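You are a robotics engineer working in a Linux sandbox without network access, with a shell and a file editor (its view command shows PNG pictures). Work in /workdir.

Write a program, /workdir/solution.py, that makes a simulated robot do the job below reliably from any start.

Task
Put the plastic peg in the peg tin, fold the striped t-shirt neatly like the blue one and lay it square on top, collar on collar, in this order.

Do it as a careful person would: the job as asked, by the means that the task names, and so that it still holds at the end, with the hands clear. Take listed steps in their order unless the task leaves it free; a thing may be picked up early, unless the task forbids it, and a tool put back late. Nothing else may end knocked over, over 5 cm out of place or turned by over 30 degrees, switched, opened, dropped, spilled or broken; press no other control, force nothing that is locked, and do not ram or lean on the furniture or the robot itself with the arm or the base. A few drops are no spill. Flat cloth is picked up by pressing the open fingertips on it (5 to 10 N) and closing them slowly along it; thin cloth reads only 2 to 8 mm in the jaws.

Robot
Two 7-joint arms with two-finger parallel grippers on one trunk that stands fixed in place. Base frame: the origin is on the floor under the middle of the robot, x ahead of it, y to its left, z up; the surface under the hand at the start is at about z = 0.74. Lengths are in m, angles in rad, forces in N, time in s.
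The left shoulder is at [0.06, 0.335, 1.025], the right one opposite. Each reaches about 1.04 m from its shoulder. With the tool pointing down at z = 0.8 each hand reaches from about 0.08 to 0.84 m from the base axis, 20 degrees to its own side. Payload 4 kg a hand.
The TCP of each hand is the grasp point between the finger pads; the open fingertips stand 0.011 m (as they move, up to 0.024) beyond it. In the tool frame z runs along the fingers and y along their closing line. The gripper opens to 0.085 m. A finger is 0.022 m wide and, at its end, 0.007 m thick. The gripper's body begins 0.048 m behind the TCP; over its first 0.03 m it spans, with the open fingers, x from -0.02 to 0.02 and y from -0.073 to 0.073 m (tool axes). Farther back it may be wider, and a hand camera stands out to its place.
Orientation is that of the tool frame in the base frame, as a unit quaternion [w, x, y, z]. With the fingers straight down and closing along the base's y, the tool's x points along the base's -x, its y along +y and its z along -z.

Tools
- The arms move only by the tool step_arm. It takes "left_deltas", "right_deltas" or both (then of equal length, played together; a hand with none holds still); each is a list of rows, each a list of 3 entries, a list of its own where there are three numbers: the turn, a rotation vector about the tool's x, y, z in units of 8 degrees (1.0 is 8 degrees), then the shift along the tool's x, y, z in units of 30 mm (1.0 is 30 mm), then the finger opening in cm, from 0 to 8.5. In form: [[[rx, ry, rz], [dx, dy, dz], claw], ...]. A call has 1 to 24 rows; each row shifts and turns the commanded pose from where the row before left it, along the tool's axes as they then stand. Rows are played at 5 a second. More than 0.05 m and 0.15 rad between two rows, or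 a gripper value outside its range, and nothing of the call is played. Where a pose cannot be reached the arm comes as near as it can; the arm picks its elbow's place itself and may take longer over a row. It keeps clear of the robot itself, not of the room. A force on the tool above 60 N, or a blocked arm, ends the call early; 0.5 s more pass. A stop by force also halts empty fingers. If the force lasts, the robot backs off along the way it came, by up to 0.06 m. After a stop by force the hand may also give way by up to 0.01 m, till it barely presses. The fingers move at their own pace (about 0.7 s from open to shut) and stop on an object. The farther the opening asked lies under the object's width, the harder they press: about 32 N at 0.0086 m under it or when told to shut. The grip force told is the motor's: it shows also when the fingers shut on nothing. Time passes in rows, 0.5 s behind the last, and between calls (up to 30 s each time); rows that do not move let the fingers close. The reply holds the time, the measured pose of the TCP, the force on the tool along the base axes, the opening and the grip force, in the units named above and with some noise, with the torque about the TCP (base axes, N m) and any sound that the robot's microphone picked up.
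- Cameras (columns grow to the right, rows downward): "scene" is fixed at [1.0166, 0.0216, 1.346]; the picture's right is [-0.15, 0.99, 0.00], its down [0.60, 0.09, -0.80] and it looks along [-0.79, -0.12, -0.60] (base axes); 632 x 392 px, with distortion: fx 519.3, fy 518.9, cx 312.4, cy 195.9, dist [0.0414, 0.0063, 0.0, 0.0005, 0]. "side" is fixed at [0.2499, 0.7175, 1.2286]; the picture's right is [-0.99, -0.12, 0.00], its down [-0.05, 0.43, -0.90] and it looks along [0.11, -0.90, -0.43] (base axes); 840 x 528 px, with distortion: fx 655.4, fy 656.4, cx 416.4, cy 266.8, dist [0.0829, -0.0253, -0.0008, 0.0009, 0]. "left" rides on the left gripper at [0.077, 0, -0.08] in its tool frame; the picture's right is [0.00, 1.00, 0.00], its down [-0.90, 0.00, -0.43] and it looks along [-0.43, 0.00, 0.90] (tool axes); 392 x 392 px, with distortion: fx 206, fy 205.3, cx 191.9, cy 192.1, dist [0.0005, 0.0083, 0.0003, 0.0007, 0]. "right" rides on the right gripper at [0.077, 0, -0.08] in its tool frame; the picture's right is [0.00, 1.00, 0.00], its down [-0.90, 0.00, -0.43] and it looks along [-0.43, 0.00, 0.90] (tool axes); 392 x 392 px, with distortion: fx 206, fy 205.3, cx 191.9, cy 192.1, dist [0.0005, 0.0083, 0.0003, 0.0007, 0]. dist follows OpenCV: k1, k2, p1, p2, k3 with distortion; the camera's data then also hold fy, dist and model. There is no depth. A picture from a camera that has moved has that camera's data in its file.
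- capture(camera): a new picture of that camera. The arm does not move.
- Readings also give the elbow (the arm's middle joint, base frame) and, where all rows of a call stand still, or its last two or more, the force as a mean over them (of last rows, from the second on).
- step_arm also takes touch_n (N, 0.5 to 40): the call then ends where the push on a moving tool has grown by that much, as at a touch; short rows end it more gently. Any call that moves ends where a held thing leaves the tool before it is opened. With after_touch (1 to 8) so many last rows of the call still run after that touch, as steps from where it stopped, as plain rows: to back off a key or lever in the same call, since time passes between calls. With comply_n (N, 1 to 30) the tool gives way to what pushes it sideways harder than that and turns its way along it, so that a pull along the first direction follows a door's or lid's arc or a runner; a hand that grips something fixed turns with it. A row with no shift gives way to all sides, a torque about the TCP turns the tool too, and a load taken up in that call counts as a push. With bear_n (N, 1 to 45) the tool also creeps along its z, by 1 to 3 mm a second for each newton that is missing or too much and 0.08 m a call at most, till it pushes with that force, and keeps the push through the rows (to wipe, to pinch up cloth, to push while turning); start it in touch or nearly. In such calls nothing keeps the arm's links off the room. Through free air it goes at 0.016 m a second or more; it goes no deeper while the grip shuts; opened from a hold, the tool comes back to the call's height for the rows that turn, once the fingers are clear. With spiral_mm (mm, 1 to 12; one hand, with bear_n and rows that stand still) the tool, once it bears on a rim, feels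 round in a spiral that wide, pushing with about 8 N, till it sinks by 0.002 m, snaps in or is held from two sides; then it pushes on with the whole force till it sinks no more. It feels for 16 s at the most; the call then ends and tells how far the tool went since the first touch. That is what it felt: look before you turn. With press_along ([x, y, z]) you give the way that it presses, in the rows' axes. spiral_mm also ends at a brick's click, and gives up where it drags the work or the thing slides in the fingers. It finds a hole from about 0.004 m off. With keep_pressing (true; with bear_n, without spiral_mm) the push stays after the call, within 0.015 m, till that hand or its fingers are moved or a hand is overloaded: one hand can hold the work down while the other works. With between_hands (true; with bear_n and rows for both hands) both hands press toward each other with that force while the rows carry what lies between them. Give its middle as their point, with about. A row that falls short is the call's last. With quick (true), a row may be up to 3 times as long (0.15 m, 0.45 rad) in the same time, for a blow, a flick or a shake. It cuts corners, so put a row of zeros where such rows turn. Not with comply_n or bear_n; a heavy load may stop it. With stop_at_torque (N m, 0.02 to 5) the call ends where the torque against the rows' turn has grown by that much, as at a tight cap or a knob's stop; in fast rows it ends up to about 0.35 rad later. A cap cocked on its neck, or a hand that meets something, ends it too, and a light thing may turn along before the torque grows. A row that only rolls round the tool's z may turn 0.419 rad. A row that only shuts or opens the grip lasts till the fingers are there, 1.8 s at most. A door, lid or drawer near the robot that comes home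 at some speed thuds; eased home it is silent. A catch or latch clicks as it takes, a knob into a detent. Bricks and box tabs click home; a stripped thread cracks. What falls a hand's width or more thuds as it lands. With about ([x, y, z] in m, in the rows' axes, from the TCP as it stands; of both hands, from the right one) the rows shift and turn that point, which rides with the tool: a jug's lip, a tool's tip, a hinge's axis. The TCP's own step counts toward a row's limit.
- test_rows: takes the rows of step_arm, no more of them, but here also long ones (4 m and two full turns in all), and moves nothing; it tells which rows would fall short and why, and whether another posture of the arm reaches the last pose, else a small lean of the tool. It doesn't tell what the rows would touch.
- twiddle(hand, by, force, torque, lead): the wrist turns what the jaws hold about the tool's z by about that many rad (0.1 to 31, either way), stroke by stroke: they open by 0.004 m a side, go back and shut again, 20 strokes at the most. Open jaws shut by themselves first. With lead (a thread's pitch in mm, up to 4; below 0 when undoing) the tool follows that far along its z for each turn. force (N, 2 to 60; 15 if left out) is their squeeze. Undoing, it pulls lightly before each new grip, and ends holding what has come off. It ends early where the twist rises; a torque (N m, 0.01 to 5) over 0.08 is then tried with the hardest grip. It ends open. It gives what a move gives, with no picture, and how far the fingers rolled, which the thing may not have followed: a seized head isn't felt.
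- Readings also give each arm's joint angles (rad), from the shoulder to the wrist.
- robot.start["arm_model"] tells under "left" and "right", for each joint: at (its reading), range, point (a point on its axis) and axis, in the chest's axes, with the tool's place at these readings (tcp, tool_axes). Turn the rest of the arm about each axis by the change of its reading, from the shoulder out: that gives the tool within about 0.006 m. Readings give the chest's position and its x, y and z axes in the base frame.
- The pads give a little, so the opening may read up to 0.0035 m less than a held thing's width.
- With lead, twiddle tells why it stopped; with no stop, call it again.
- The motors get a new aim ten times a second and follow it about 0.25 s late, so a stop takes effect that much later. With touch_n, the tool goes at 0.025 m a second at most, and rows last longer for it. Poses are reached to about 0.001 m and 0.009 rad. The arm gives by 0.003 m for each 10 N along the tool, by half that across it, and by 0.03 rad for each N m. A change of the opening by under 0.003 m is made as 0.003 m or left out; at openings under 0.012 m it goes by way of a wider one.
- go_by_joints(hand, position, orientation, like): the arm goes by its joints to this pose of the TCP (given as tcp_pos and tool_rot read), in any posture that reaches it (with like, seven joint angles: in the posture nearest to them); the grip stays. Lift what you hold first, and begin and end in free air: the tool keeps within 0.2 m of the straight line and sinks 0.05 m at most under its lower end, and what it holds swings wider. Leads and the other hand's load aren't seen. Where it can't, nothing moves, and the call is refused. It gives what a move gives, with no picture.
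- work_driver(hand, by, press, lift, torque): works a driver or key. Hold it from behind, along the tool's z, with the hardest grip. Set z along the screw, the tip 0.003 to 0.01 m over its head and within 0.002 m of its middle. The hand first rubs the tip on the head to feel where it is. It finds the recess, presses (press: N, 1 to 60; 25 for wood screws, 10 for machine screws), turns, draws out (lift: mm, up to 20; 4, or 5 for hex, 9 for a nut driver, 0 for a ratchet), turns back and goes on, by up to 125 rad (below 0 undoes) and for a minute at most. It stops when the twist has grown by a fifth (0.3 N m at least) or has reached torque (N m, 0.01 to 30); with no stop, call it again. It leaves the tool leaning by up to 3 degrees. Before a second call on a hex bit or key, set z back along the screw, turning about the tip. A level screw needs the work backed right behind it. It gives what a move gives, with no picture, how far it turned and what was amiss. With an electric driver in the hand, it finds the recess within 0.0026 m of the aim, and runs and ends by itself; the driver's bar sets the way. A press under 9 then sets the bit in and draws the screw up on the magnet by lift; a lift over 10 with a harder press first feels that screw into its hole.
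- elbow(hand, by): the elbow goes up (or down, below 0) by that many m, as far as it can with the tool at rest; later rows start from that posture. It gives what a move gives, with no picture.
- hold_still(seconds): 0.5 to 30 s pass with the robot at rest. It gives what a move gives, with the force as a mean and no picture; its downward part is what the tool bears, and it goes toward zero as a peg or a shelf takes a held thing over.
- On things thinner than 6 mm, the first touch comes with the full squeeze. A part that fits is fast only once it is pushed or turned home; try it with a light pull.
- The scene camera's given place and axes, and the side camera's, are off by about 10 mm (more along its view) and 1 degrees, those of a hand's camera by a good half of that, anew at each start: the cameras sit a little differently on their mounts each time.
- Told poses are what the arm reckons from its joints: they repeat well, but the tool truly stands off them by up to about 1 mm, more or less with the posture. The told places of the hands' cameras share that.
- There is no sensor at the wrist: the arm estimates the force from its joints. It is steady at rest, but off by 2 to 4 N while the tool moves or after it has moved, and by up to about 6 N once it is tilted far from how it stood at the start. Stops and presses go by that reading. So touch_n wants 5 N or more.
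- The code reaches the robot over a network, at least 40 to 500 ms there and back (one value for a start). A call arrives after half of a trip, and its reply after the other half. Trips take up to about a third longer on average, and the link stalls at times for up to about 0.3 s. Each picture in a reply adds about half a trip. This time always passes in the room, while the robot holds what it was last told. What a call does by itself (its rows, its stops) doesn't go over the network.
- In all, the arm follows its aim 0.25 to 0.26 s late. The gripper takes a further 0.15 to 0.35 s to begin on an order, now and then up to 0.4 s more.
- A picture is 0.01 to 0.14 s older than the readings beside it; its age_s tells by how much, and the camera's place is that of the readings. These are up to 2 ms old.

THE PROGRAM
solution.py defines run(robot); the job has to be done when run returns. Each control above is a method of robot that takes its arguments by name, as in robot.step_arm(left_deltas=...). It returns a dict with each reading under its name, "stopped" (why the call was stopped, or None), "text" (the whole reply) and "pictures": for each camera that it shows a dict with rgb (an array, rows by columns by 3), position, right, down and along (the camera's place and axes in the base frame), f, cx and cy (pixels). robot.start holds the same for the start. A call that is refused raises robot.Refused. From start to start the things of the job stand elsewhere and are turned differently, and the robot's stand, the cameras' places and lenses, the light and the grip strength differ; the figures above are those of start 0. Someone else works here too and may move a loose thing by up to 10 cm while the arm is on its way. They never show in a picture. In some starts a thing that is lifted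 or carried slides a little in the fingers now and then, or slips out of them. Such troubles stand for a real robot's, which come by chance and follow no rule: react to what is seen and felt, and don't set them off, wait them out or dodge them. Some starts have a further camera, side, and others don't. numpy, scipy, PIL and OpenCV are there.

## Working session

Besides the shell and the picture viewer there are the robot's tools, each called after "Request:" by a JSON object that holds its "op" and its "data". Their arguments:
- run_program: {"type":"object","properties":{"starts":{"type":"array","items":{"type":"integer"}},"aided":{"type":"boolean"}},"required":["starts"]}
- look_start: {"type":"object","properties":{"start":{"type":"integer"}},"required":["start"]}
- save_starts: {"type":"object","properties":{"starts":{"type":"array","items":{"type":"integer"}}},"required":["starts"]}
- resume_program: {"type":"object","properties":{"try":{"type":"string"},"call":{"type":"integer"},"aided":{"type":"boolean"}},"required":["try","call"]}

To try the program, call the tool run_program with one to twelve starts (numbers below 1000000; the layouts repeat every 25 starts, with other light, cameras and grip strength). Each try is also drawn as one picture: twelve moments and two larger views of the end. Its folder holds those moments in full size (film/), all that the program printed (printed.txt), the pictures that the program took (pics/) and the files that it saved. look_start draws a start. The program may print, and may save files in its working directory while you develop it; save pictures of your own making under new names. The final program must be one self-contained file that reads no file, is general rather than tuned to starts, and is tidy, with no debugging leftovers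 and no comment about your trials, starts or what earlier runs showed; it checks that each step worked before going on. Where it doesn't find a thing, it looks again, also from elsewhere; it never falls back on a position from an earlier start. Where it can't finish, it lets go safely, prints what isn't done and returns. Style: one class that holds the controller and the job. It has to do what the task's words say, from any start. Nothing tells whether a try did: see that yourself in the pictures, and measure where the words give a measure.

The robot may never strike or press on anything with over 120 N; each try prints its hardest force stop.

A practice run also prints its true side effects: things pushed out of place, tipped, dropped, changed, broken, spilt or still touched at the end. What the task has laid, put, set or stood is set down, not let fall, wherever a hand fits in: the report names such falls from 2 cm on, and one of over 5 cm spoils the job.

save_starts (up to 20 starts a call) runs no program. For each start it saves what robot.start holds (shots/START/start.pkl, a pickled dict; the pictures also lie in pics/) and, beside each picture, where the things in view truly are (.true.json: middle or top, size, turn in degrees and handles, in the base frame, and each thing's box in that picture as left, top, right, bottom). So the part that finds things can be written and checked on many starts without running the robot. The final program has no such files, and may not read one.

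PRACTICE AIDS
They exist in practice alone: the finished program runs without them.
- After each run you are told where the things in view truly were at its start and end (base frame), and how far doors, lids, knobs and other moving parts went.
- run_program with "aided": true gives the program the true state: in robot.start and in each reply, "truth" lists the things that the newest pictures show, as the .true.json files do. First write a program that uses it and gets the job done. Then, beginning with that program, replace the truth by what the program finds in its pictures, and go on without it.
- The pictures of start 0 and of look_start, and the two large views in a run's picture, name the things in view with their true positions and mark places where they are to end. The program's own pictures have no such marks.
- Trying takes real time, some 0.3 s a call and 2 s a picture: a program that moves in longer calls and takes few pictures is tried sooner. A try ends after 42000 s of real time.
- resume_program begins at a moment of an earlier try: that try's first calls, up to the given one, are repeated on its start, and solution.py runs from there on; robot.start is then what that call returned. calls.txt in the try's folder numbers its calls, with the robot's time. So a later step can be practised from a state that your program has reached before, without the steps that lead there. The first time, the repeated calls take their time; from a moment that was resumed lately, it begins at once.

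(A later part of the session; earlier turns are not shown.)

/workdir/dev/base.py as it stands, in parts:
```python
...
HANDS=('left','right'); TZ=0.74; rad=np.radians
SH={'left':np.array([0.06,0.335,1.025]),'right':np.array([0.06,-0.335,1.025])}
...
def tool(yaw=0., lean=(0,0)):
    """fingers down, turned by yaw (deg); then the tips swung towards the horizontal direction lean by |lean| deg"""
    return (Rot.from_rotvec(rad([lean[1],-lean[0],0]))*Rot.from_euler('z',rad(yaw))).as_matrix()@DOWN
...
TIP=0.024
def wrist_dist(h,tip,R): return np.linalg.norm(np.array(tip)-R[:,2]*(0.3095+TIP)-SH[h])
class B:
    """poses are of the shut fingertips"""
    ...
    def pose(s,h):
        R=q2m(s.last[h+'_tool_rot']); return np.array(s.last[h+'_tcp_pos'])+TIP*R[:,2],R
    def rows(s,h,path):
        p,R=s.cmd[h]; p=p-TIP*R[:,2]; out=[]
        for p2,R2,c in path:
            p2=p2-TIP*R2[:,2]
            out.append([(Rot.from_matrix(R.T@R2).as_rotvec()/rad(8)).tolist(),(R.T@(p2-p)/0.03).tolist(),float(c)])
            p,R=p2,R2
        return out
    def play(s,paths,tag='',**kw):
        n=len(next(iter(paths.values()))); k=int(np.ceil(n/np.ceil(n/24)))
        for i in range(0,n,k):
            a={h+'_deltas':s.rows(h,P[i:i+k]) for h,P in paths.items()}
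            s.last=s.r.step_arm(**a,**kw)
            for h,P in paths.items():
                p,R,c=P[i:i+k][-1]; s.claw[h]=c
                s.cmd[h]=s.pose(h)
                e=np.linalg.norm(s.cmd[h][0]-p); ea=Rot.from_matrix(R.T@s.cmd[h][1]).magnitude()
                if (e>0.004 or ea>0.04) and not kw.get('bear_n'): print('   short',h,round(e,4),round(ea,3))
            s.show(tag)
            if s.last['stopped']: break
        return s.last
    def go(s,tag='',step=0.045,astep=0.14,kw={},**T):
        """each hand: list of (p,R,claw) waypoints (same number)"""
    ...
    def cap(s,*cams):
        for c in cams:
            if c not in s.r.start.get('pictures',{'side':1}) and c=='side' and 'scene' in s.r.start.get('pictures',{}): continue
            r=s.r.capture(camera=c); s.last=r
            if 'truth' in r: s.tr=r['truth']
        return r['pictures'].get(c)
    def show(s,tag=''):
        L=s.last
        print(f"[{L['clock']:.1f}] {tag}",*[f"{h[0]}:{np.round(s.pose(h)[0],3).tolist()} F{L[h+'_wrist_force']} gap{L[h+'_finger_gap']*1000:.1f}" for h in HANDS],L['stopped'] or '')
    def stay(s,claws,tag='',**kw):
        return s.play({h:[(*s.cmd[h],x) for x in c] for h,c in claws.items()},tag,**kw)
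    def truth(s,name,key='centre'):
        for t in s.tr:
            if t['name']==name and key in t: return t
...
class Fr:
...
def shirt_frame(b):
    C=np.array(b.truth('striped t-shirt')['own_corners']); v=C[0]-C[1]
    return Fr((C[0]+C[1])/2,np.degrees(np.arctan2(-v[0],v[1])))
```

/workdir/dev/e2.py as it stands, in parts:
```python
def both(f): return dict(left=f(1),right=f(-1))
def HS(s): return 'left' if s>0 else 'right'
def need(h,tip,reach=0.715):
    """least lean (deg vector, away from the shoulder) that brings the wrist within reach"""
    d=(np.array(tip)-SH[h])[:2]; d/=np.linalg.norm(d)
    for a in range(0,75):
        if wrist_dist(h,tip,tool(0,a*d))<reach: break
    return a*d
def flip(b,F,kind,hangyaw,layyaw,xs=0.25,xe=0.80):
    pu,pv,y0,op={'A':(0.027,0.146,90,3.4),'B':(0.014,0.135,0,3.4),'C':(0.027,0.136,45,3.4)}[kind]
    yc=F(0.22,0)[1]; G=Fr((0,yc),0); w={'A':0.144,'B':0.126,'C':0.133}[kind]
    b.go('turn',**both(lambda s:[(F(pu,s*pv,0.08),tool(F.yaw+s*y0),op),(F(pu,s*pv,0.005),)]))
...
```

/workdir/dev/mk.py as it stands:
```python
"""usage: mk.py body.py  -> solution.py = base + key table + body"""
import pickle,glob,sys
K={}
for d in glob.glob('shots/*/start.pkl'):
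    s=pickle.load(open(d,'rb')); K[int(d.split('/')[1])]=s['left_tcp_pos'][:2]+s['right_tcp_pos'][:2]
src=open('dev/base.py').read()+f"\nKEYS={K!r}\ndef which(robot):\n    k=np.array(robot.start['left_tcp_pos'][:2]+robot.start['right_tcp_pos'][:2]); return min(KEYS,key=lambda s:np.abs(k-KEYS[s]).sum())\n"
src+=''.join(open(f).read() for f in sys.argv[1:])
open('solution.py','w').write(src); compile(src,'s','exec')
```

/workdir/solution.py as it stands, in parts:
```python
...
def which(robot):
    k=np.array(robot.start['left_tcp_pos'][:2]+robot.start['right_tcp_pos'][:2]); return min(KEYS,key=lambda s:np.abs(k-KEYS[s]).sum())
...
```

View /workdir/dev/m2.png

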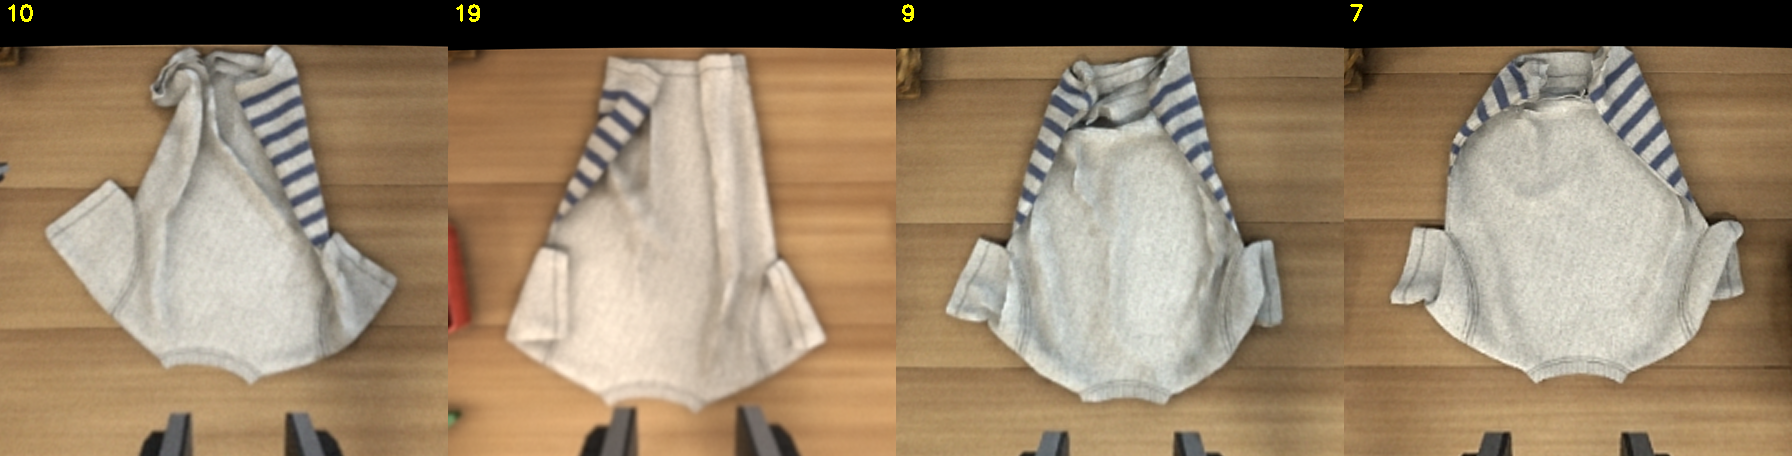

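View /workdir/dev/m.png

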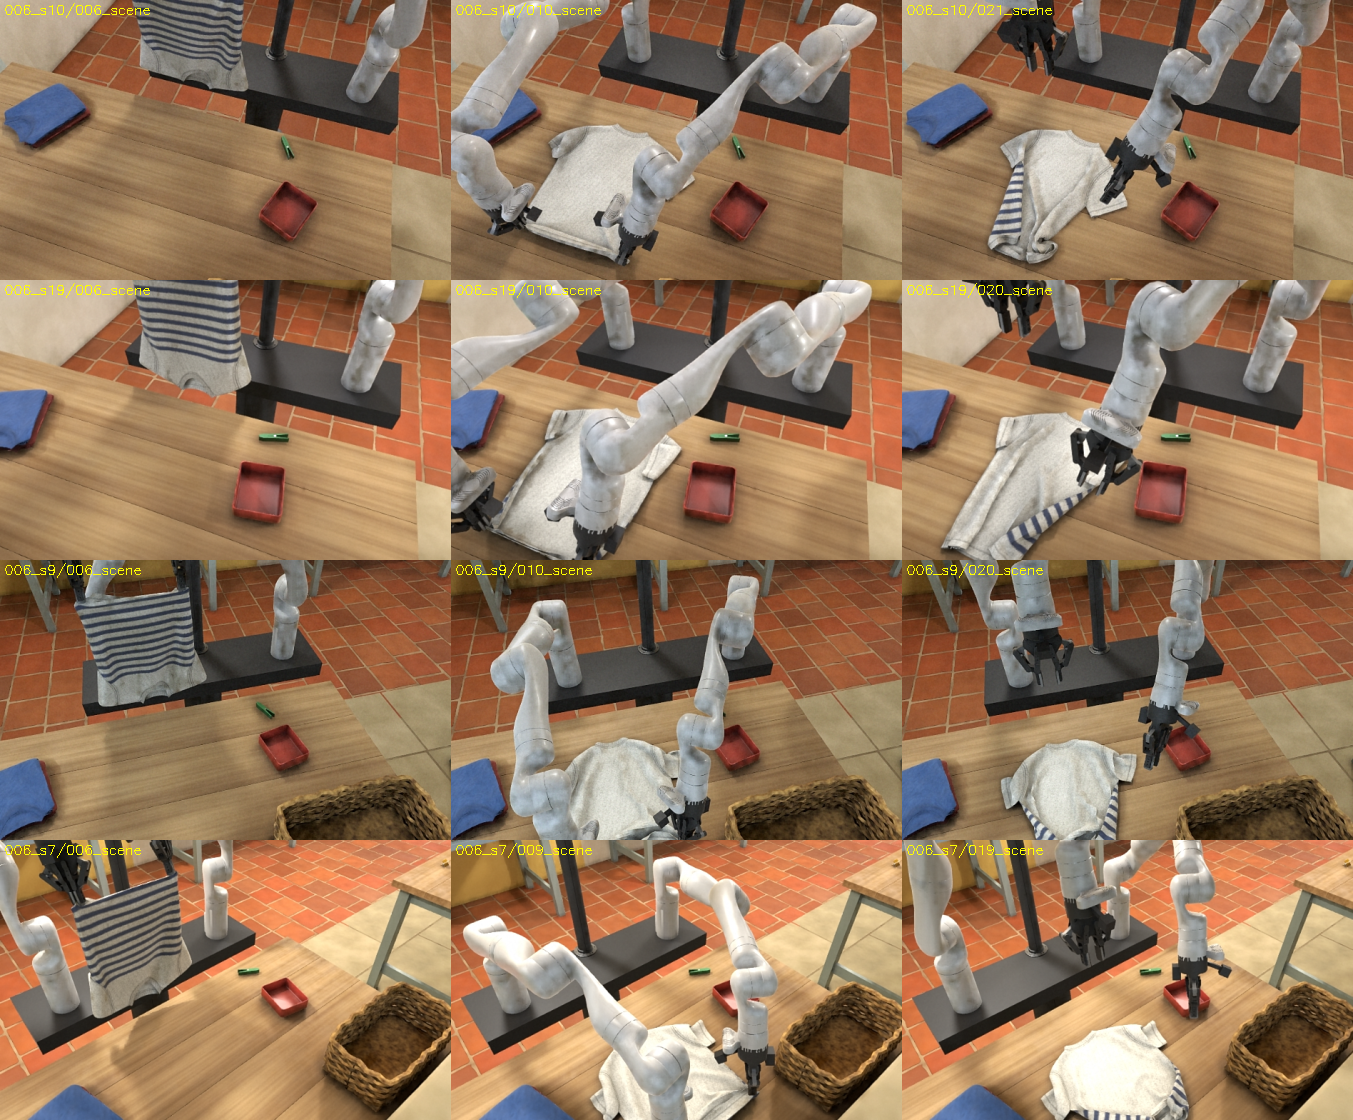

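```bash
cd /workdir; python3 - <<'E'
s=open('dev/base.py').read()
s=s.replace('''        print(f"[{L['clock']:.1f}] {tag}",*[f"{h[0]}:{np.round(s.pose(h)[0],3).tolist()} F{L[h+'_wrist_force']} gap{L[h+'_finger_gap']*1000:.1f}" for h in HANDS],L['stopped'] or '')''',
'''        with open('log.txt','a') as f: print(f"[{L['clock']:.1f}] {tag}",*[f"{h[0]}:{np.round(s.pose(h)[0],3).tolist()} F{L[h+'_wrist_force']} gap{L[h+'_finger_gap']*1000:.1f} g{L[h+'_grasp_force']}" for h in HANDS],L['stopped'] or '',file=f)
        with open('text.txt','a') as f: print('##',tag,'\\n'+L['text'],file=f)
        if L['stopped']: print(tag,L['stopped'])
    def gaps(s): return [round(s.last[h+'_finger_gap']*1000,1) for h in HANDS]''')
s=s.replace("print('   short',h,round(e,4),round(ea,3))","print('   short',tag,h,round(e,4),round(ea,3))").replace("e>0.004 or","e>0.008 or")
s+='''
def both(f): return dict(left=f(1),right=f(-1))
def HS(s): return 'left' if s>0 else 'right'
def need(h,tip,reach=0.715,d=None):
    """least lean (deg vector, away from the shoulder) that brings the wrist within reach"""
    if d is None: d=(np.array(tip)-SH[h])[:2]
    d=np.array(d)/np.linalg.norm(d)
    for a in range(0,75):
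        if wrist_dist(h,tip,tool(0,a*d))<reach: break
    return a*d
'''
open('dev/base.py','w').write(s)
E
cat > dev/e3.py <<'E'
def pinch2(b,op,force,dstep,drift=None):
    t0=b.last['clock']
    cl=list(np.arange(op-dstep,0.69,-dstep))+[0]
    if force:
        b.stay({h:[op]*2 for h in HANDS},'press',bear_n=force); kw=dict(bear_n=force)
    else:
        b.go('press',**{h:(np.array([*b.cmd[h][0][:2],TZ+0.0005]),) for h in HANDS}); kw={}
    t1=b.last['clock']; f=[b.last[h+'_wrist_force'][2] for h in HANDS]
    P={h:[(b.cmd[h][0]+(0 if drift is None else drift[h]*(op-c)/200),b.cmd[h][1],c) for c in cl+[0]] for h in HANDS}
    b.play(P,'close',**kw)
    return f"t {t1-t0:.1f}+{b.last['clock']-t1:.1f} f{f} gap {b.gaps()}"
def pinchtest(b,F,op,force,dstep):
    e=0.013+op/200
    for name,u,v,yaw,dr in [('hem',0.004+e,0.143,90,0),('side',0.15,0.162-e,0,1),('cuff',0.305,0.232-e,0,1)]:
        b.go('to',**both(lambda s:[(F(u,s*v,0.06),tool(F.yaw+s*yaw),op),(F(u,s*v,0.005),)]))
        m=pinch2(b,op,force,dstep,{HS(s):-s*dr*np.array([*F.v,0]) for s in(1,-1)})
        p={h:b.cmd[h][0] for h in HANDS}
        b.go('lift',step=0.03,**{h:(p[h]+[0,0,0.07],) for h in HANDS})
        print(name,m,b.gaps()); b.cap('left','right')
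        if name=='cuff': break
        b.go('down',step=0.03,**{HS(s):[(p[HS(s)]+[0,0,0.003],),(p[HS(s)]+[0,0,0.003]+s*dr*np.array([*F.v,0])*op/200,None,op),(p[HS(s)]+[0,0,0.04],None,op)] for s in(1,-1)})
def flip(b,F,op,force,pv,hangyaw,slack,sweepz,xs=0.25,xe=0.80):
    pu=0.017+op/200
    yc=F(0.22,0)[1]; G=Fr((0,yc),0); w=pv-slack
    b.go('turn',**both(lambda s:[(F(pu,s*pv,0.08),tool(F.yaw+s*90),op),(F(pu,s*pv,0.005),)]))
    print(pinch2(b,op,force,0.4))
    x0=F(pu,0)[0]
    def W(s,x,z,yaw,lean=0,v=w):
        p=G(x,s*v,z); l=need(HS(s),p)
        if np.linalg.norm(l)<lean: l=l+(lean-np.linalg.norm(l))*np.array([1,0])
        return (p,tool(s*yaw,l))
    b.go('lift',step=0.045,**both(lambda s:[W(s,x0+0.02,0.06,90),W(s,x0+0.04,0.2,hangyaw,8),W(s,(x0+xs)/2+0.02,0.40,hangyaw,20),W(s,xs,0.43,hangyaw,25)]))
    b.cap('scene')
    D=xe-xs
    path=[(0.05,0.39),(0.12,0.365),(0.20,0.325),(D-0.23,0.245),(D-0.10,0.125),(D-0.03,0.04),(D,0.012)]
    b.go('lay',step=0.034,**both(lambda s:[W(s,xs+x,z,90+(hangyaw-90)*min(1,z/0.2),25*z/0.4) for x,z in path]))
    print('laid',b.gaps())
    P={}
    for s in (1,-1):
        h=HS(s); l=need(h,G(xe+0.07,s*w,0.01)); l[0]=max(l[0],15); R=tool(s*90,l)
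        def at(x,z,c):
            ext=0.024-0.013*(c/8.5)**2.5
            low=min((R@[a,k*(c/200+0.007),ext-TIP])[2] for a in(-0.011,0.011) for k in(-1,1))
            return (G(x,s*w,z-low),R,c)
        P[h]=[at(xe,0.008,0),at(xe,0.012,3),at(xe-0.005,0.012,6),at(xe-0.005,sweepz,6),at(xe+0.035,sweepz,6),at(xe+0.075,sweepz,6),at(xe+0.08,0.06,6)]
    b.go('open',step=0.03,**{h:p[:1] for h,p in P.items()})
    b.play({h:[p[1],p[1],p[2],p[2],p[2],p[3]] for h,p in P.items()},'open')
    b.cap('right')
    b.go('sweep',step=0.015,**{h:p[4:] for h,p in P.items()})
    b.go('away',left=[(G(0.7,0.2,0.2),),(G(0.55,0.35,0.28),tool(90))],right=[(G(0.7,-0.1,0.2),tool(-120,(10,0))),(G(0.55,0,0.36),tool(-180,(14,0)))])
    b.cap('right','scene')
    t=b.truth('striped t-shirt'); print(t['own_corners'],t['neck'],t['top_z'])
def platform(b,F):
    for h,s in(('left',1),('right',-1)):
      for yaw,lean in[(90,(0,0)),(0,(0,0)),(0,(-15,0)),(180,(0,0)),(90,(0,-20*s)),(45,(0,0))]:
        out=[]
        for x in(0.225,0.24,0.255,0.27,0.285):
            p=np.array([x,F(0,s*0.145)[1],TZ]); R=tool(s*yaw,lean)
            P=[(p+[0.1,0,0.2],tool(s*yaw/2),4),(p+[0.02,0,0.15],R,4),(p+[0,0,0.05],R,4),(p,R,4)]
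            r=b.r.test_rows(**{h+'_deltas':b.rows(h,P)})
            with open('text.txt','a') as f: print(h,yaw,lean,x,'|',r['text'].replace('\n',' ')[:400],[k for k in r if 'left' not in k and 'right' not in k],file=f)
def run(robot):
    b=B(robot); F=shirt_frame(b); n=which(robot)
    FL={10:(4,7,0.145,90,0.002,0.005),19:(4,7,0.145,120,0.004,0.007),9:(5,10,0.145,90,0.008,0.005),7:(4,7,0.125,105,0.002,0.004),24:(3,7,0.148,90,0.0,0.005)}
    PT={3:(3,7,0.4),14:(4.5,7,0.4),28:(4.5,12,0.4),39:(4.5,7,4),11:(4.5,0,0.8),36:(6,5,0.8)}
    if n in FL: print(FL[n]); flip(b,F,*FL[n])
    elif n in PT: print(PT[n]); pinchtest(b,F,*PT[n])
    else: platform(b,F)
E
python3 dev/mk.py dev/e3.py
```

```text
(no output)
```

Request:
{"op": "run_program", "data": {"starts": [10,19,9,7,24,3,14,28,39,11,36,2], "aided": true}}

```text
start 10: the program ran to its end; ended at 34 s after 13 calls; force stops 0; side effects: none; picture: runs/007_start10/film.png
truly, at the start (base frame, m): plastic peg middle [0.373, 0.129, 0.748], turned 32.0 degrees; peg tin top [0.584, 0.172, 0.744], turned -112.0 degrees; striped t-shirt middle [0.576, -0.229, 0.742], its own corners (two of the hem, then the upper outer ends) [[0.335, -0.076, 0.742], [0.355, -0.409, 0.742], [0.705, -0.474, 0.743], [0.676, 0.03, 0.743]], the middle of its top edge [0.779, -0.217, 0.742], 100% lying open; peg tin middle [0.584, 0.172, 0.76], turned -112.0 degrees; folded blue t-shirt middle [0.505, -0.659, 0.771], turned -116.0 degrees; folded red t-shirt middle [0.503, -0.65, 0.75], turned -119.0 degrees
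truly, at the end (base frame, m): plastic peg middle [0.373, 0.129, 0.748], turned 32.0 degrees; peg tin top [0.584, 0.172, 0.744], turned -112.0 degrees; striped t-shirt middle [0.645, -0.228, 0.745], its own corners (two of the hem, then the upper outer ends) [[0.861, -0.074, 0.758], [0.857, -0.374, 0.762], [0.539, -0.426, 0.747], [0.576, -0.024, 0.741]], the middle of its top edge [0.442, -0.227, 0.742], 94% lying open; peg tin middle [0.584, 0.172, 0.76], turned -112.0 degrees
(4, 7, 0.145, 90, 0.002, 0.005)
t 1.1+8.2 f[2.0, 3.1] gap [3.2, 4.3]
laid [3.2, 4.0]
[[0.861, -0.074, 0.758], [0.857, -0.374, 0.762], [0.539, -0.426, 0.747], [0.576, -0.024, 0.741]] [0.442, -0.227, 0.742] 0.77

start 19: the program ran to its end; ended at 34 s after 13 calls; force stops 0; side effects: none; picture: runs/007_start19/film.png
truly, at the start (base frame, m): plastic peg middle [0.373, 0.142, 0.748], turned 109.0 degrees; peg tin top [0.551, 0.152, 0.744], turned -81.0 degrees; striped t-shirt middle [0.593, -0.165, 0.742], its own corners (two of the hem, then the upper outer ends) [[0.353, -0.011, 0.742], [0.37, -0.343, 0.742], [0.721, -0.411, 0.743], [0.695, 0.093, 0.743]], the middle of its top edge [0.796, -0.154, 0.742], 100% lying open; peg tin middle [0.551, 0.152, 0.76], turned -81.0 degrees; folded blue t-shirt middle [0.579, -0.574, 0.771], turned -65.0 degrees; folded red t-shirt middle [0.576, -0.574, 0.75], turned -68.0 degrees
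truly, at the end (base frame, m): plastic peg middle [0.373, 0.142, 0.748], turned 109.0 degrees; peg tin top [0.551, 0.152, 0.744], turned -81.0 degrees; striped t-shirt middle [0.658, -0.169, 0.745], its own corners (two of the hem, then the upper outer ends) [[0.831, -0.004, 0.757], [0.834, -0.317, 0.76], [0.582, -0.377, 0.741], [0.558, 0.057, 0.741]], the middle of its top edge [0.46, -0.181, 0.742], 89% lying open; peg tin middle [0.551, 0.152, 0.76], turned -81.0 degrees
(4, 7, 0.145, 120, 0.004, 0.007)
t 1.0+9.2 f[3.1, 3.0] gap [3.6, 8.8]
laid [3.6, 3.6]
[[0.831, -0.004, 0.757], [0.834, -0.317, 0.76], [0.582, -0.377, 0.741], [0.558, 0.057, 0.741]] [0.46, -0.181, 0.742] 0.775

start 9: the program ran to its end; ended at 31 s after 13 calls; force stops 0; side effects: none; picture: runs/007_start9/film.png
truly, at the start (base frame, m): plastic peg middle [0.357, 0.154, 0.748], turned 25.0 degrees; peg tin top [0.535, 0.153, 0.744], turned -79.0 degrees; striped t-shirt middle [0.543, -0.215, 0.742], its own corners (two of the hem, then the upper outer ends) [[0.303, -0.061, 0.742], [0.32, -0.393, 0.742], [0.671, -0.461, 0.743], [0.645, 0.043, 0.743]], the middle of its top edge [0.746, -0.204, 0.742], 100% lying open; peg tin middle [0.535, 0.153, 0.76], turned -79.0 degrees; washing basket middle [0.87, 0.21, 0.81], turned -90.0 degrees
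truly, at the end (base frame, m): plastic peg middle [0.357, 0.154, 0.748], turned 25.0 degrees; peg tin top [0.535, 0.153, 0.744], turned -79.0 degrees; striped t-shirt middle [0.681, -0.238, 0.745], its own corners (two of the hem, then the upper outer ends) [[0.841, -0.06, 0.763], [0.84, -0.363, 0.761], [0.645, -0.452, 0.741], [0.523, -0.051, 0.748]], the middle of its top edge [0.485, -0.266, 0.742], 86% lying open; peg tin middle [0.535, 0.153, 0.76], turned -79.0 degrees; washing basket middle [0.87, 0.21, 0.81], turned -90.0 degrees
(5, 10, 0.145, 90, 0.008, 0.005)
t 1.1+6.6 f[3.3, 1.5] gap [4.1, 4.1]
laid [4.1, 3.6]
[[0.841, -0.06, 0.763], [0.84, -0.363, 0.761], [0.645, -0.452, 0.741], [0.523, -0.051, 0.748]] [0.485, -0.266, 0.742] 0.771

start 7: the program ran to its end; ended at 32 s after 13 calls; force stops 0; side effects: none; picture: runs/007_start7/film.png
truly, at the start (base frame, m): plastic peg middle [0.336, 0.26, 0.748], turned -121.0 degrees; peg tin top [0.522, 0.252, 0.744], turned -102.0 degrees; striped t-shirt middle [0.543, -0.115, 0.742], its own corners (two of the hem, then the upper outer ends) [[0.303, 0.039, 0.742], [0.32, -0.293, 0.742], [0.671, -0.361, 0.743], [0.645, 0.143, 0.743]], the middle of its top edge [0.746, -0.104, 0.742], 100% lying open; peg tin middle [0.522, 0.252, 0.76], turned -102.0 degrees
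truly, at the end (base frame, m): plastic peg middle [0.336, 0.26, 0.748], turned -121.0 degrees; peg tin top [0.522, 0.252, 0.744], turned -102.0 degrees; striped t-shirt middle [0.639, -0.109, 0.745], its own corners (two of the hem, then the upper outer ends) [[0.863, 0.036, 0.762], [0.863, -0.271, 0.755], [0.526, -0.296, 0.741], [0.507, 0.055, 0.742]], the middle of its top edge [0.437, -0.102, 0.742], 92% lying open; peg tin middle [0.522, 0.252, 0.76], turned -102.0 degrees; washing basket middle [0.87, 0.31, 0.81], turned -90.0 degrees
(4, 7, 0.125, 105, 0.002, 0.004)
t 0.9+9.6 f[4.5, 1.9] gap [7.5, 7.1]
laid [3.7, 3.7]
[[0.863, 0.036, 0.762], [0.863, -0.271, 0.755], [0.526, -0.296, 0.741], [0.507, 0.055, 0.742]] [0.437, -0.102, 0.742] 0.767

start 24: the program ran to its end; ended at 30 s after 13 calls; force stops 0; side effects: none; picture: runs/007_start24/film.png
truly, at the start (base frame, m): plastic peg middle [0.458, 0.184, 0.748], turned -48.0 degrees; peg tin top [0.596, 0.189, 0.744], turned -98.0 degrees; striped t-shirt middle [0.593, -0.165, 0.742], its own corners (two of the hem, then the upper outer ends) [[0.353, -0.011, 0.742], [0.371, -0.343, 0.742], [0.721, -0.411, 0.743], [0.695, 0.093, 0.743]], the middle of its top edge [0.796, -0.154, 0.742], 100% lying open; peg tin middle [0.596, 0.189, 0.76], turned -98.0 degrees; folded blue t-shirt middle [0.592, -0.569, 0.771], turned -87.0 degrees; folded red t-shirt middle [0.592, -0.565, 0.75], turned -90.0 degrees
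truly, at the end (base frame, m): plastic peg middle [0.458, 0.184, 0.748], turned -48.0 degrees; peg tin top [0.596, 0.189, 0.744], turned -98.0 degrees; striped t-shirt middle [0.632, -0.164, 0.745], its own corners (two of the hem, then the upper outer ends) [[0.852, -0.005, 0.756], [0.854, -0.32, 0.754], [0.563, -0.365, 0.741], [0.566, 0.035, 0.741]], the middle of its top edge [0.428, -0.164, 0.742], 95% lying open; peg tin middle [0.596, 0.189, 0.76], turned -98.0 degrees
(3, 7, 0.148, 90, 0.0, 0.005)
t 1.1+4.0 f[5.9, 5.5] gap [4.4, 4.0]
laid [3.6, 3.6]
[[0.852, -0.005, 0.756], [0.854, -0.32, 0.754], [0.563, -0.365, 0.741], [0.566, 0.035, 0.741]] [0.428, -0.164, 0.742] 0.772

start 3: the program ran to its end; ended at 29 s after 20 calls; force stops 0; side effects: wa tee is still touched; picture: runs/007_start3/film.png
truly, at the start (base frame, m): plastic peg middle [0.36, 0.327, 0.748], turned -156.0 degrees; peg tin top [0.517, 0.3, 0.744], turned -85.0 degrees; striped t-shirt middle [0.493, -0.065, 0.742], its own corners (two of the hem, then the upper outer ends) [[0.253, 0.089, 0.742], [0.271, -0.243, 0.742], [0.621, -0.311, 0.743], [0.595, 0.193, 0.743]], the middle of its top edge [0.696, -0.054, 0.742], 100% lying open; peg tin middle [0.517, 0.3, 0.76], turned -85.0 degrees; washing basket middle [0.82, 0.36, 0.81], turned -90.0 degrees
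truly, at the end (base frame, m): plastic peg middle [0.36, 0.327, 0.748], turned -156.0 degrees; peg tin top [0.517, 0.3, 0.744], turned -85.0 degrees; striped t-shirt middle [0.486, -0.063, 0.76], its own corners (two of the hem, then the upper outer ends) [[0.277, 0.091, 0.742], [0.305, -0.239, 0.745], [0.601, -0.261, 0.787], [0.574, 0.136, 0.778]], the middle of its top edge [0.641, -0.056, 0.742], 81% lying open; peg tin middle [0.517, 0.3, 0.76], turned -85.0 degrees; folded blue t-shirt middle [0.371, -0.491, 0.771], turned -88.0 degrees; folded red t-shirt middle [0.369, -0.487, 0.75], turned -91.0 degrees; washing basket middle [0.82, 0.36, 0.81], turned -90.0 degrees; olive soap middle [0.825, -0.6, 0.77], turned -75.0 degrees
(3, 7, 0.4)
   short to left 0.2128 0.597
   short to right 0.1312 0.488
   short lift left 0.0117 0.003
hem t 1.0+3.5 f[0.4, 2.4] gap [0.0, 0.0] [0.0, 0.0]
side t 1.1+2.0 f[8.3, 2.4] gap [3.7, 3.7] [3.7, 3.7]
cuff t 1.1+2.1 f[4.7, 3.2] gap [3.7, 3.7] [3.7, 2.7]

start 14: the program ran to its end; ended at 31 s after 20 calls; force stops 0; side effects: wa tee is still touched; picture: runs/007_start14/film.png
truly, at the start (base frame, m): plastic peg middle [0.29, 0.195, 0.748], turned 13.0 degrees; peg tin top [0.443, 0.296, 0.744], turned -112.0 degrees; striped t-shirt middle [0.493, -0.065, 0.742], its own corners (two of the hem, then the upper outer ends) [[0.253, 0.089, 0.742], [0.271, -0.243, 0.742], [0.621, -0.311, 0.743], [0.595, 0.193, 0.743]], the middle of its top edge [0.696, -0.054, 0.742], 100% lying open; peg tin middle [0.443, 0.296, 0.76], turned -112.0 degrees; washing basket middle [0.82, 0.36, 0.81], turned -90.0 degrees
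truly, at the end (base frame, m): plastic peg middle [0.29, 0.195, 0.748], turned 13.0 degrees; peg tin top [0.443, 0.296, 0.744], turned -112.0 degrees; striped t-shirt middle [0.481, -0.066, 0.759], its own corners (two of the hem, then the upper outer ends) [[0.277, 0.088, 0.742], [0.297, -0.242, 0.744], [0.572, -0.251, 0.796], [0.559, 0.132, 0.797]], the middle of its top edge [0.662, -0.057, 0.744], 83% lying open; peg tin middle [0.443, 0.296, 0.76], turned -112.0 degrees; folded red t-shirt middle [0.431, -0.486, 0.75], turned -120.0 degrees; folded blue t-shirt middle [0.433, -0.494, 0.771], turned -117.0 degrees; washing basket middle [0.82, 0.36, 0.81], turned -90.0 degrees
(4.5, 7, 0.4)
   short to left 0.1906 0.64
   short to right 0.1324 0.481
hem t 1.2+3.5 f[-0.4, 1.3] gap [0.0, 0.0] [0.0, 0.0]
side t 1.2+2.9 f[7.8, 2.0] gap [3.2, 3.2] [3.2, 3.2]
cuff t 1.2+2.9 f[3.5, 2.6] gap [3.2, 3.2] [3.2, 3.2]

start 28: the program ran to its end; ended at 28 s after 20 calls; force stops 0; side effects: wa tee is still touched; picture: runs/007_start28/film.png
truly, at the start (base frame, m): plastic peg middle [0.36, 0.327, 0.748], turned -156.0 degrees; peg tin top [0.517, 0.3, 0.744], turned -85.0 degrees; striped t-shirt middle [0.493, -0.065, 0.742], its own corners (two of the hem, then the upper outer ends) [[0.253, 0.089, 0.742], [0.27, -0.243, 0.742], [0.621, -0.311, 0.743], [0.595, 0.193, 0.743]], the middle of its top edge [0.696, -0.054, 0.742], 100% lying open; peg tin middle [0.517, 0.3, 0.76], turned -85.0 degrees
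truly, at the end (base frame, m): plastic peg middle [0.36, 0.327, 0.748], turned -156.0 degrees; peg tin top [0.517, 0.3, 0.744], turned -85.0 degrees; striped t-shirt middle [0.483, -0.066, 0.759], its own corners (two of the hem, then the upper outer ends) [[0.284, 0.092, 0.743], [0.293, -0.239, 0.743], [0.581, -0.245, 0.787], [0.56, 0.127, 0.792]], the middle of its top edge [0.667, -0.055, 0.745], 84% lying open; peg tin middle [0.517, 0.3, 0.76], turned -85.0 degrees; folded blue t-shirt middle [0.37, -0.491, 0.771], turned -88.0 degrees; folded red t-shirt middle [0.369, -0.487, 0.75], turned -91.0 degrees; washing basket middle [0.82, 0.36, 0.81], turned -90.0 degrees
(4.5, 12, 0.4)
   short to left 0.1991 0.591
   short to right 0.1234 0.49
   short lift left 0.0105 0.0
hem t 0.9+3.4 f[1.0, -0.6] gap [0.0, 0.0] [0.0, 0.0]
side t 1.0+2.9 f[5.6, 6.7] gap [3.6, 3.2] [3.6, 3.2]
   short lift right 0.0082 0.009
cuff t 1.0+3.2 f[7.0, 8.9] gap [3.6, 3.6] [3.2, 3.6]

start 39: the program ran to its end; ended at 29 s after 20 calls; force stops 0; side effects: none; picture: runs/007_start39/film.png
truly, at the start (base frame, m): plastic peg middle [0.29, 0.195, 0.748], turned 13.0 degrees; peg tin top [0.443, 0.296, 0.744], turned -112.0 degrees; striped t-shirt middle [0.493, -0.065, 0.742], its own corners (two of the hem, then the upper outer ends) [[0.253, 0.089, 0.742], [0.27, -0.243, 0.742], [0.621, -0.311, 0.743], [0.595, 0.193, 0.743]], the middle of its top edge [0.696, -0.054, 0.742], 100% lying open; peg tin middle [0.443, 0.296, 0.76], turned -112.0 degrees; washing basket middle [0.82, 0.36, 0.81], turned -90.0 degrees
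truly, at the end (base frame, m): plastic peg middle [0.29, 0.195, 0.748], turned 13.0 degrees; peg tin top [0.443, 0.296, 0.744], turned -112.0 degrees; striped t-shirt middle [0.451, -0.068, 0.746], its own corners (two of the hem, then the upper outer ends) [[0.267, 0.088, 0.742], [0.277, -0.221, 0.742], [0.532, -0.293, 0.741], [0.514, 0.167, 0.741]], the middle of its top edge [0.636, -0.06, 0.742], 84% lying open; peg tin middle [0.443, 0.296, 0.76], turned -112.0 degrees; folded red t-shirt middle [0.431, -0.486, 0.75], turned -120.0 degrees; folded blue t-shirt middle [0.433, -0.495, 0.771], turned -117.0 degrees; washing basket middle [0.82, 0.36, 0.81], turned -90.0 degrees; olive soap middle [0.825, -0.6, 0.77], turned -75.0 degrees
(4.5, 7, 4)
hem t 1.1+3.1 f[1.4, 2.0] gap [3.5, 3.5] [3.5, 3.5]
side t 1.1+2.2 f[2.1, 1.9] gap [5.3, 3.5] [4.9, 3.5]
cuff t 1.1+1.6 f[1.4, 1.5] gap [0.0, 0.0] [0.0, 0.0]

start 11: the program ran to its end; ended at 35 s after 20 calls; force stops 0; side effects: none; picture: runs/007_start11/film.png
truly, at the start (base frame, m): plastic peg middle [0.329, 0.226, 0.748], turned -62.0 degrees; peg tin top [0.5, 0.19, 0.744], turned -90.0 degrees; striped t-shirt middle [0.531, -0.131, 0.742], its own corners (two of the hem, then the upper outer ends) [[0.291, 0.023, 0.742], [0.309, -0.31, 0.742], [0.659, -0.377, 0.743], [0.632, 0.127, 0.743]], the middle of its top edge [0.734, -0.12, 0.742], 100% lying open; peg tin middle [0.5, 0.19, 0.76], turned -90.0 degrees
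truly, at the end (base frame, m): plastic peg middle [0.329, 0.226, 0.748], turned -62.0 degrees; peg tin top [0.5, 0.19, 0.744], turned -90.0 degrees; striped t-shirt middle [0.49, -0.133, 0.746], its own corners (two of the hem, then the upper outer ends) [[0.305, 0.022, 0.742], [0.325, -0.299, 0.742], [0.57, -0.361, 0.742], [0.549, 0.1, 0.742]], the middle of its top edge [0.676, -0.126, 0.742], 83% lying open; peg tin middle [0.5, 0.19, 0.76], turned -90.0 degrees; folded blue t-shirt middle [0.508, -0.494, 0.771], turned -88.0 degrees; folded red t-shirt middle [0.506, -0.49, 0.75], turned -91.0 degrees; washing basket middle [0.87, 0.31, 0.81], turned -90.0 degrees
(4.5, 0, 0.8)
hem t 1.0+7.8 f[0.0, 0.6] gap [5.1, 4.4] [4.4, 4.4]
side t 1.0+2.0 f[1.0, 1.7] gap [3.7, 5.1] [3.7, 4.8]
cuff t 1.0+2.0 f[-1.4, 2.1] gap [0.0, 0.0] [0.0, 0.0]

start 36: the program ran to its end; ended at 44 s after 20 calls; force stops 0; side effects: none; picture: runs/007_start36/film.png
truly, at the start (base frame, m): plastic peg middle [0.329, 0.226, 0.748], turned -62.0 degrees; peg tin top [0.5, 0.19, 0.744], turned -90.0 degrees; striped t-shirt middle [0.531, -0.131, 0.742], its own corners (two of the hem, then the upper outer ends) [[0.291, 0.023, 0.742], [0.309, -0.31, 0.742], [0.659, -0.377, 0.743], [0.632, 0.127, 0.743]], the middle of its top edge [0.734, -0.12, 0.742], 100% lying open; peg tin middle [0.5, 0.19, 0.76], turned -90.0 degrees; washing basket middle [0.87, 0.31, 0.81], turned -90.0 degrees; folded blue t-shirt middle [0.508, -0.494, 0.771], turned -88.0 degrees; folded red t-shirt middle [0.506, -0.49, 0.75], turned -91.0 degrees
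truly, at the end (base frame, m): plastic peg middle [0.329, 0.226, 0.748], turned -62.0 degrees; peg tin top [0.5, 0.19, 0.744], turned -90.0 degrees; striped t-shirt middle [0.483, -0.136, 0.746], its own corners (two of the hem, then the upper outer ends) [[0.326, 0.022, 0.742], [0.343, -0.304, 0.742], [0.56, -0.352, 0.741], [0.542, 0.094, 0.742]], the middle of its top edge [0.675, -0.127, 0.742], 80% lying open; peg tin middle [0.5, 0.19, 0.76], turned -90.0 degrees; folded blue t-shirt middle [0.508, -0.494, 0.771], turned -88.0 degrees; folded red t-shirt middle [0.506, -0.49, 0.75], turned -91.0 degrees; washing basket middle [0.87, 0.31, 0.81], turned -90.0 degrees
(6, 5, 0.8)
hem t 1.2+14.9 f[0.8, -0.4] gap [4.0, 3.6] [4.0, 3.6]
side t 1.1+2.5 f[0.2, -0.7] gap [3.6, 4.0] [3.6, 3.6]
cuff t 1.2+2.3 f[0.1, -0.6] gap [0.0, 0.0] [0.0, 0.0]

start 2: the program ran to its end; ended at 5 s after 60 calls; force stops 0; side effects: none; picture: runs/007_start2/film.png
truly, at the start (base frame, m): plastic peg middle [0.407, 0.334, 0.748], turned 123.0 degrees; peg tin top [0.407, 0.188, 0.744], turned -78.0 degrees; striped t-shirt middle [0.457, -0.129, 0.742], its own corners (two of the hem, then the upper outer ends) [[0.217, 0.025, 0.742], [0.235, -0.307, 0.742], [0.585, -0.375, 0.743], [0.559, 0.129, 0.743]], the middle of its top edge [0.66, -0.118, 0.742], 100% lying open; peg tin middle [0.407, 0.188, 0.76], turned -78.0 degrees
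truly, at the end (base frame, m): plastic peg middle [0.407, 0.334, 0.748], turned 123.0 degrees; peg tin top [0.407, 0.188, 0.744], turned -78.0 degrees; striped t-shirt middle [0.457, -0.129, 0.742], its own corners (two of the hem, then the upper outer ends) [[0.217, 0.025, 0.742], [0.235, -0.307, 0.742], [0.585, -0.375, 0.743], [0.559, 0.129, 0.743]], the middle of its top edge [0.66, -0.118, 0.742], 100% lying open; peg tin middle [0.407, 0.188, 0.76], turned -78.0 degrees
```

```bash
cd /workdir; ls -ld --time-style=full-iso runs/007*/pics | cut -c40-
```

```text
9 09:52:48.855145889 +0000 runs/007_start10/pics
9 09:53:18.877376649 +0000 runs/007_start11/pics
9 09:42:41.297017711 +0000 runs/007_start14/pics
9 09:53:13.436683445 +0000 runs/007_start19/pics
9 09:22:59.658884787 +0000 runs/007_start2/pics
9 09:56:28.743392558 +0000 runs/007_start24/pics
9 09:41:15.112647104 +0000 runs/007_start28/pics
9 09:47:09.192836198 +0000 runs/007_start3/pics
9 09:59:02.632113231 +0000 runs/007_start36/pics
9 09:47:12.616849444 +0000 runs/007_start39/pics
9 09:50:38.938147857 +0000 runs/007_start7/pics
9 09:50:48.685545164 +0000 runs/007_start9/pics
```

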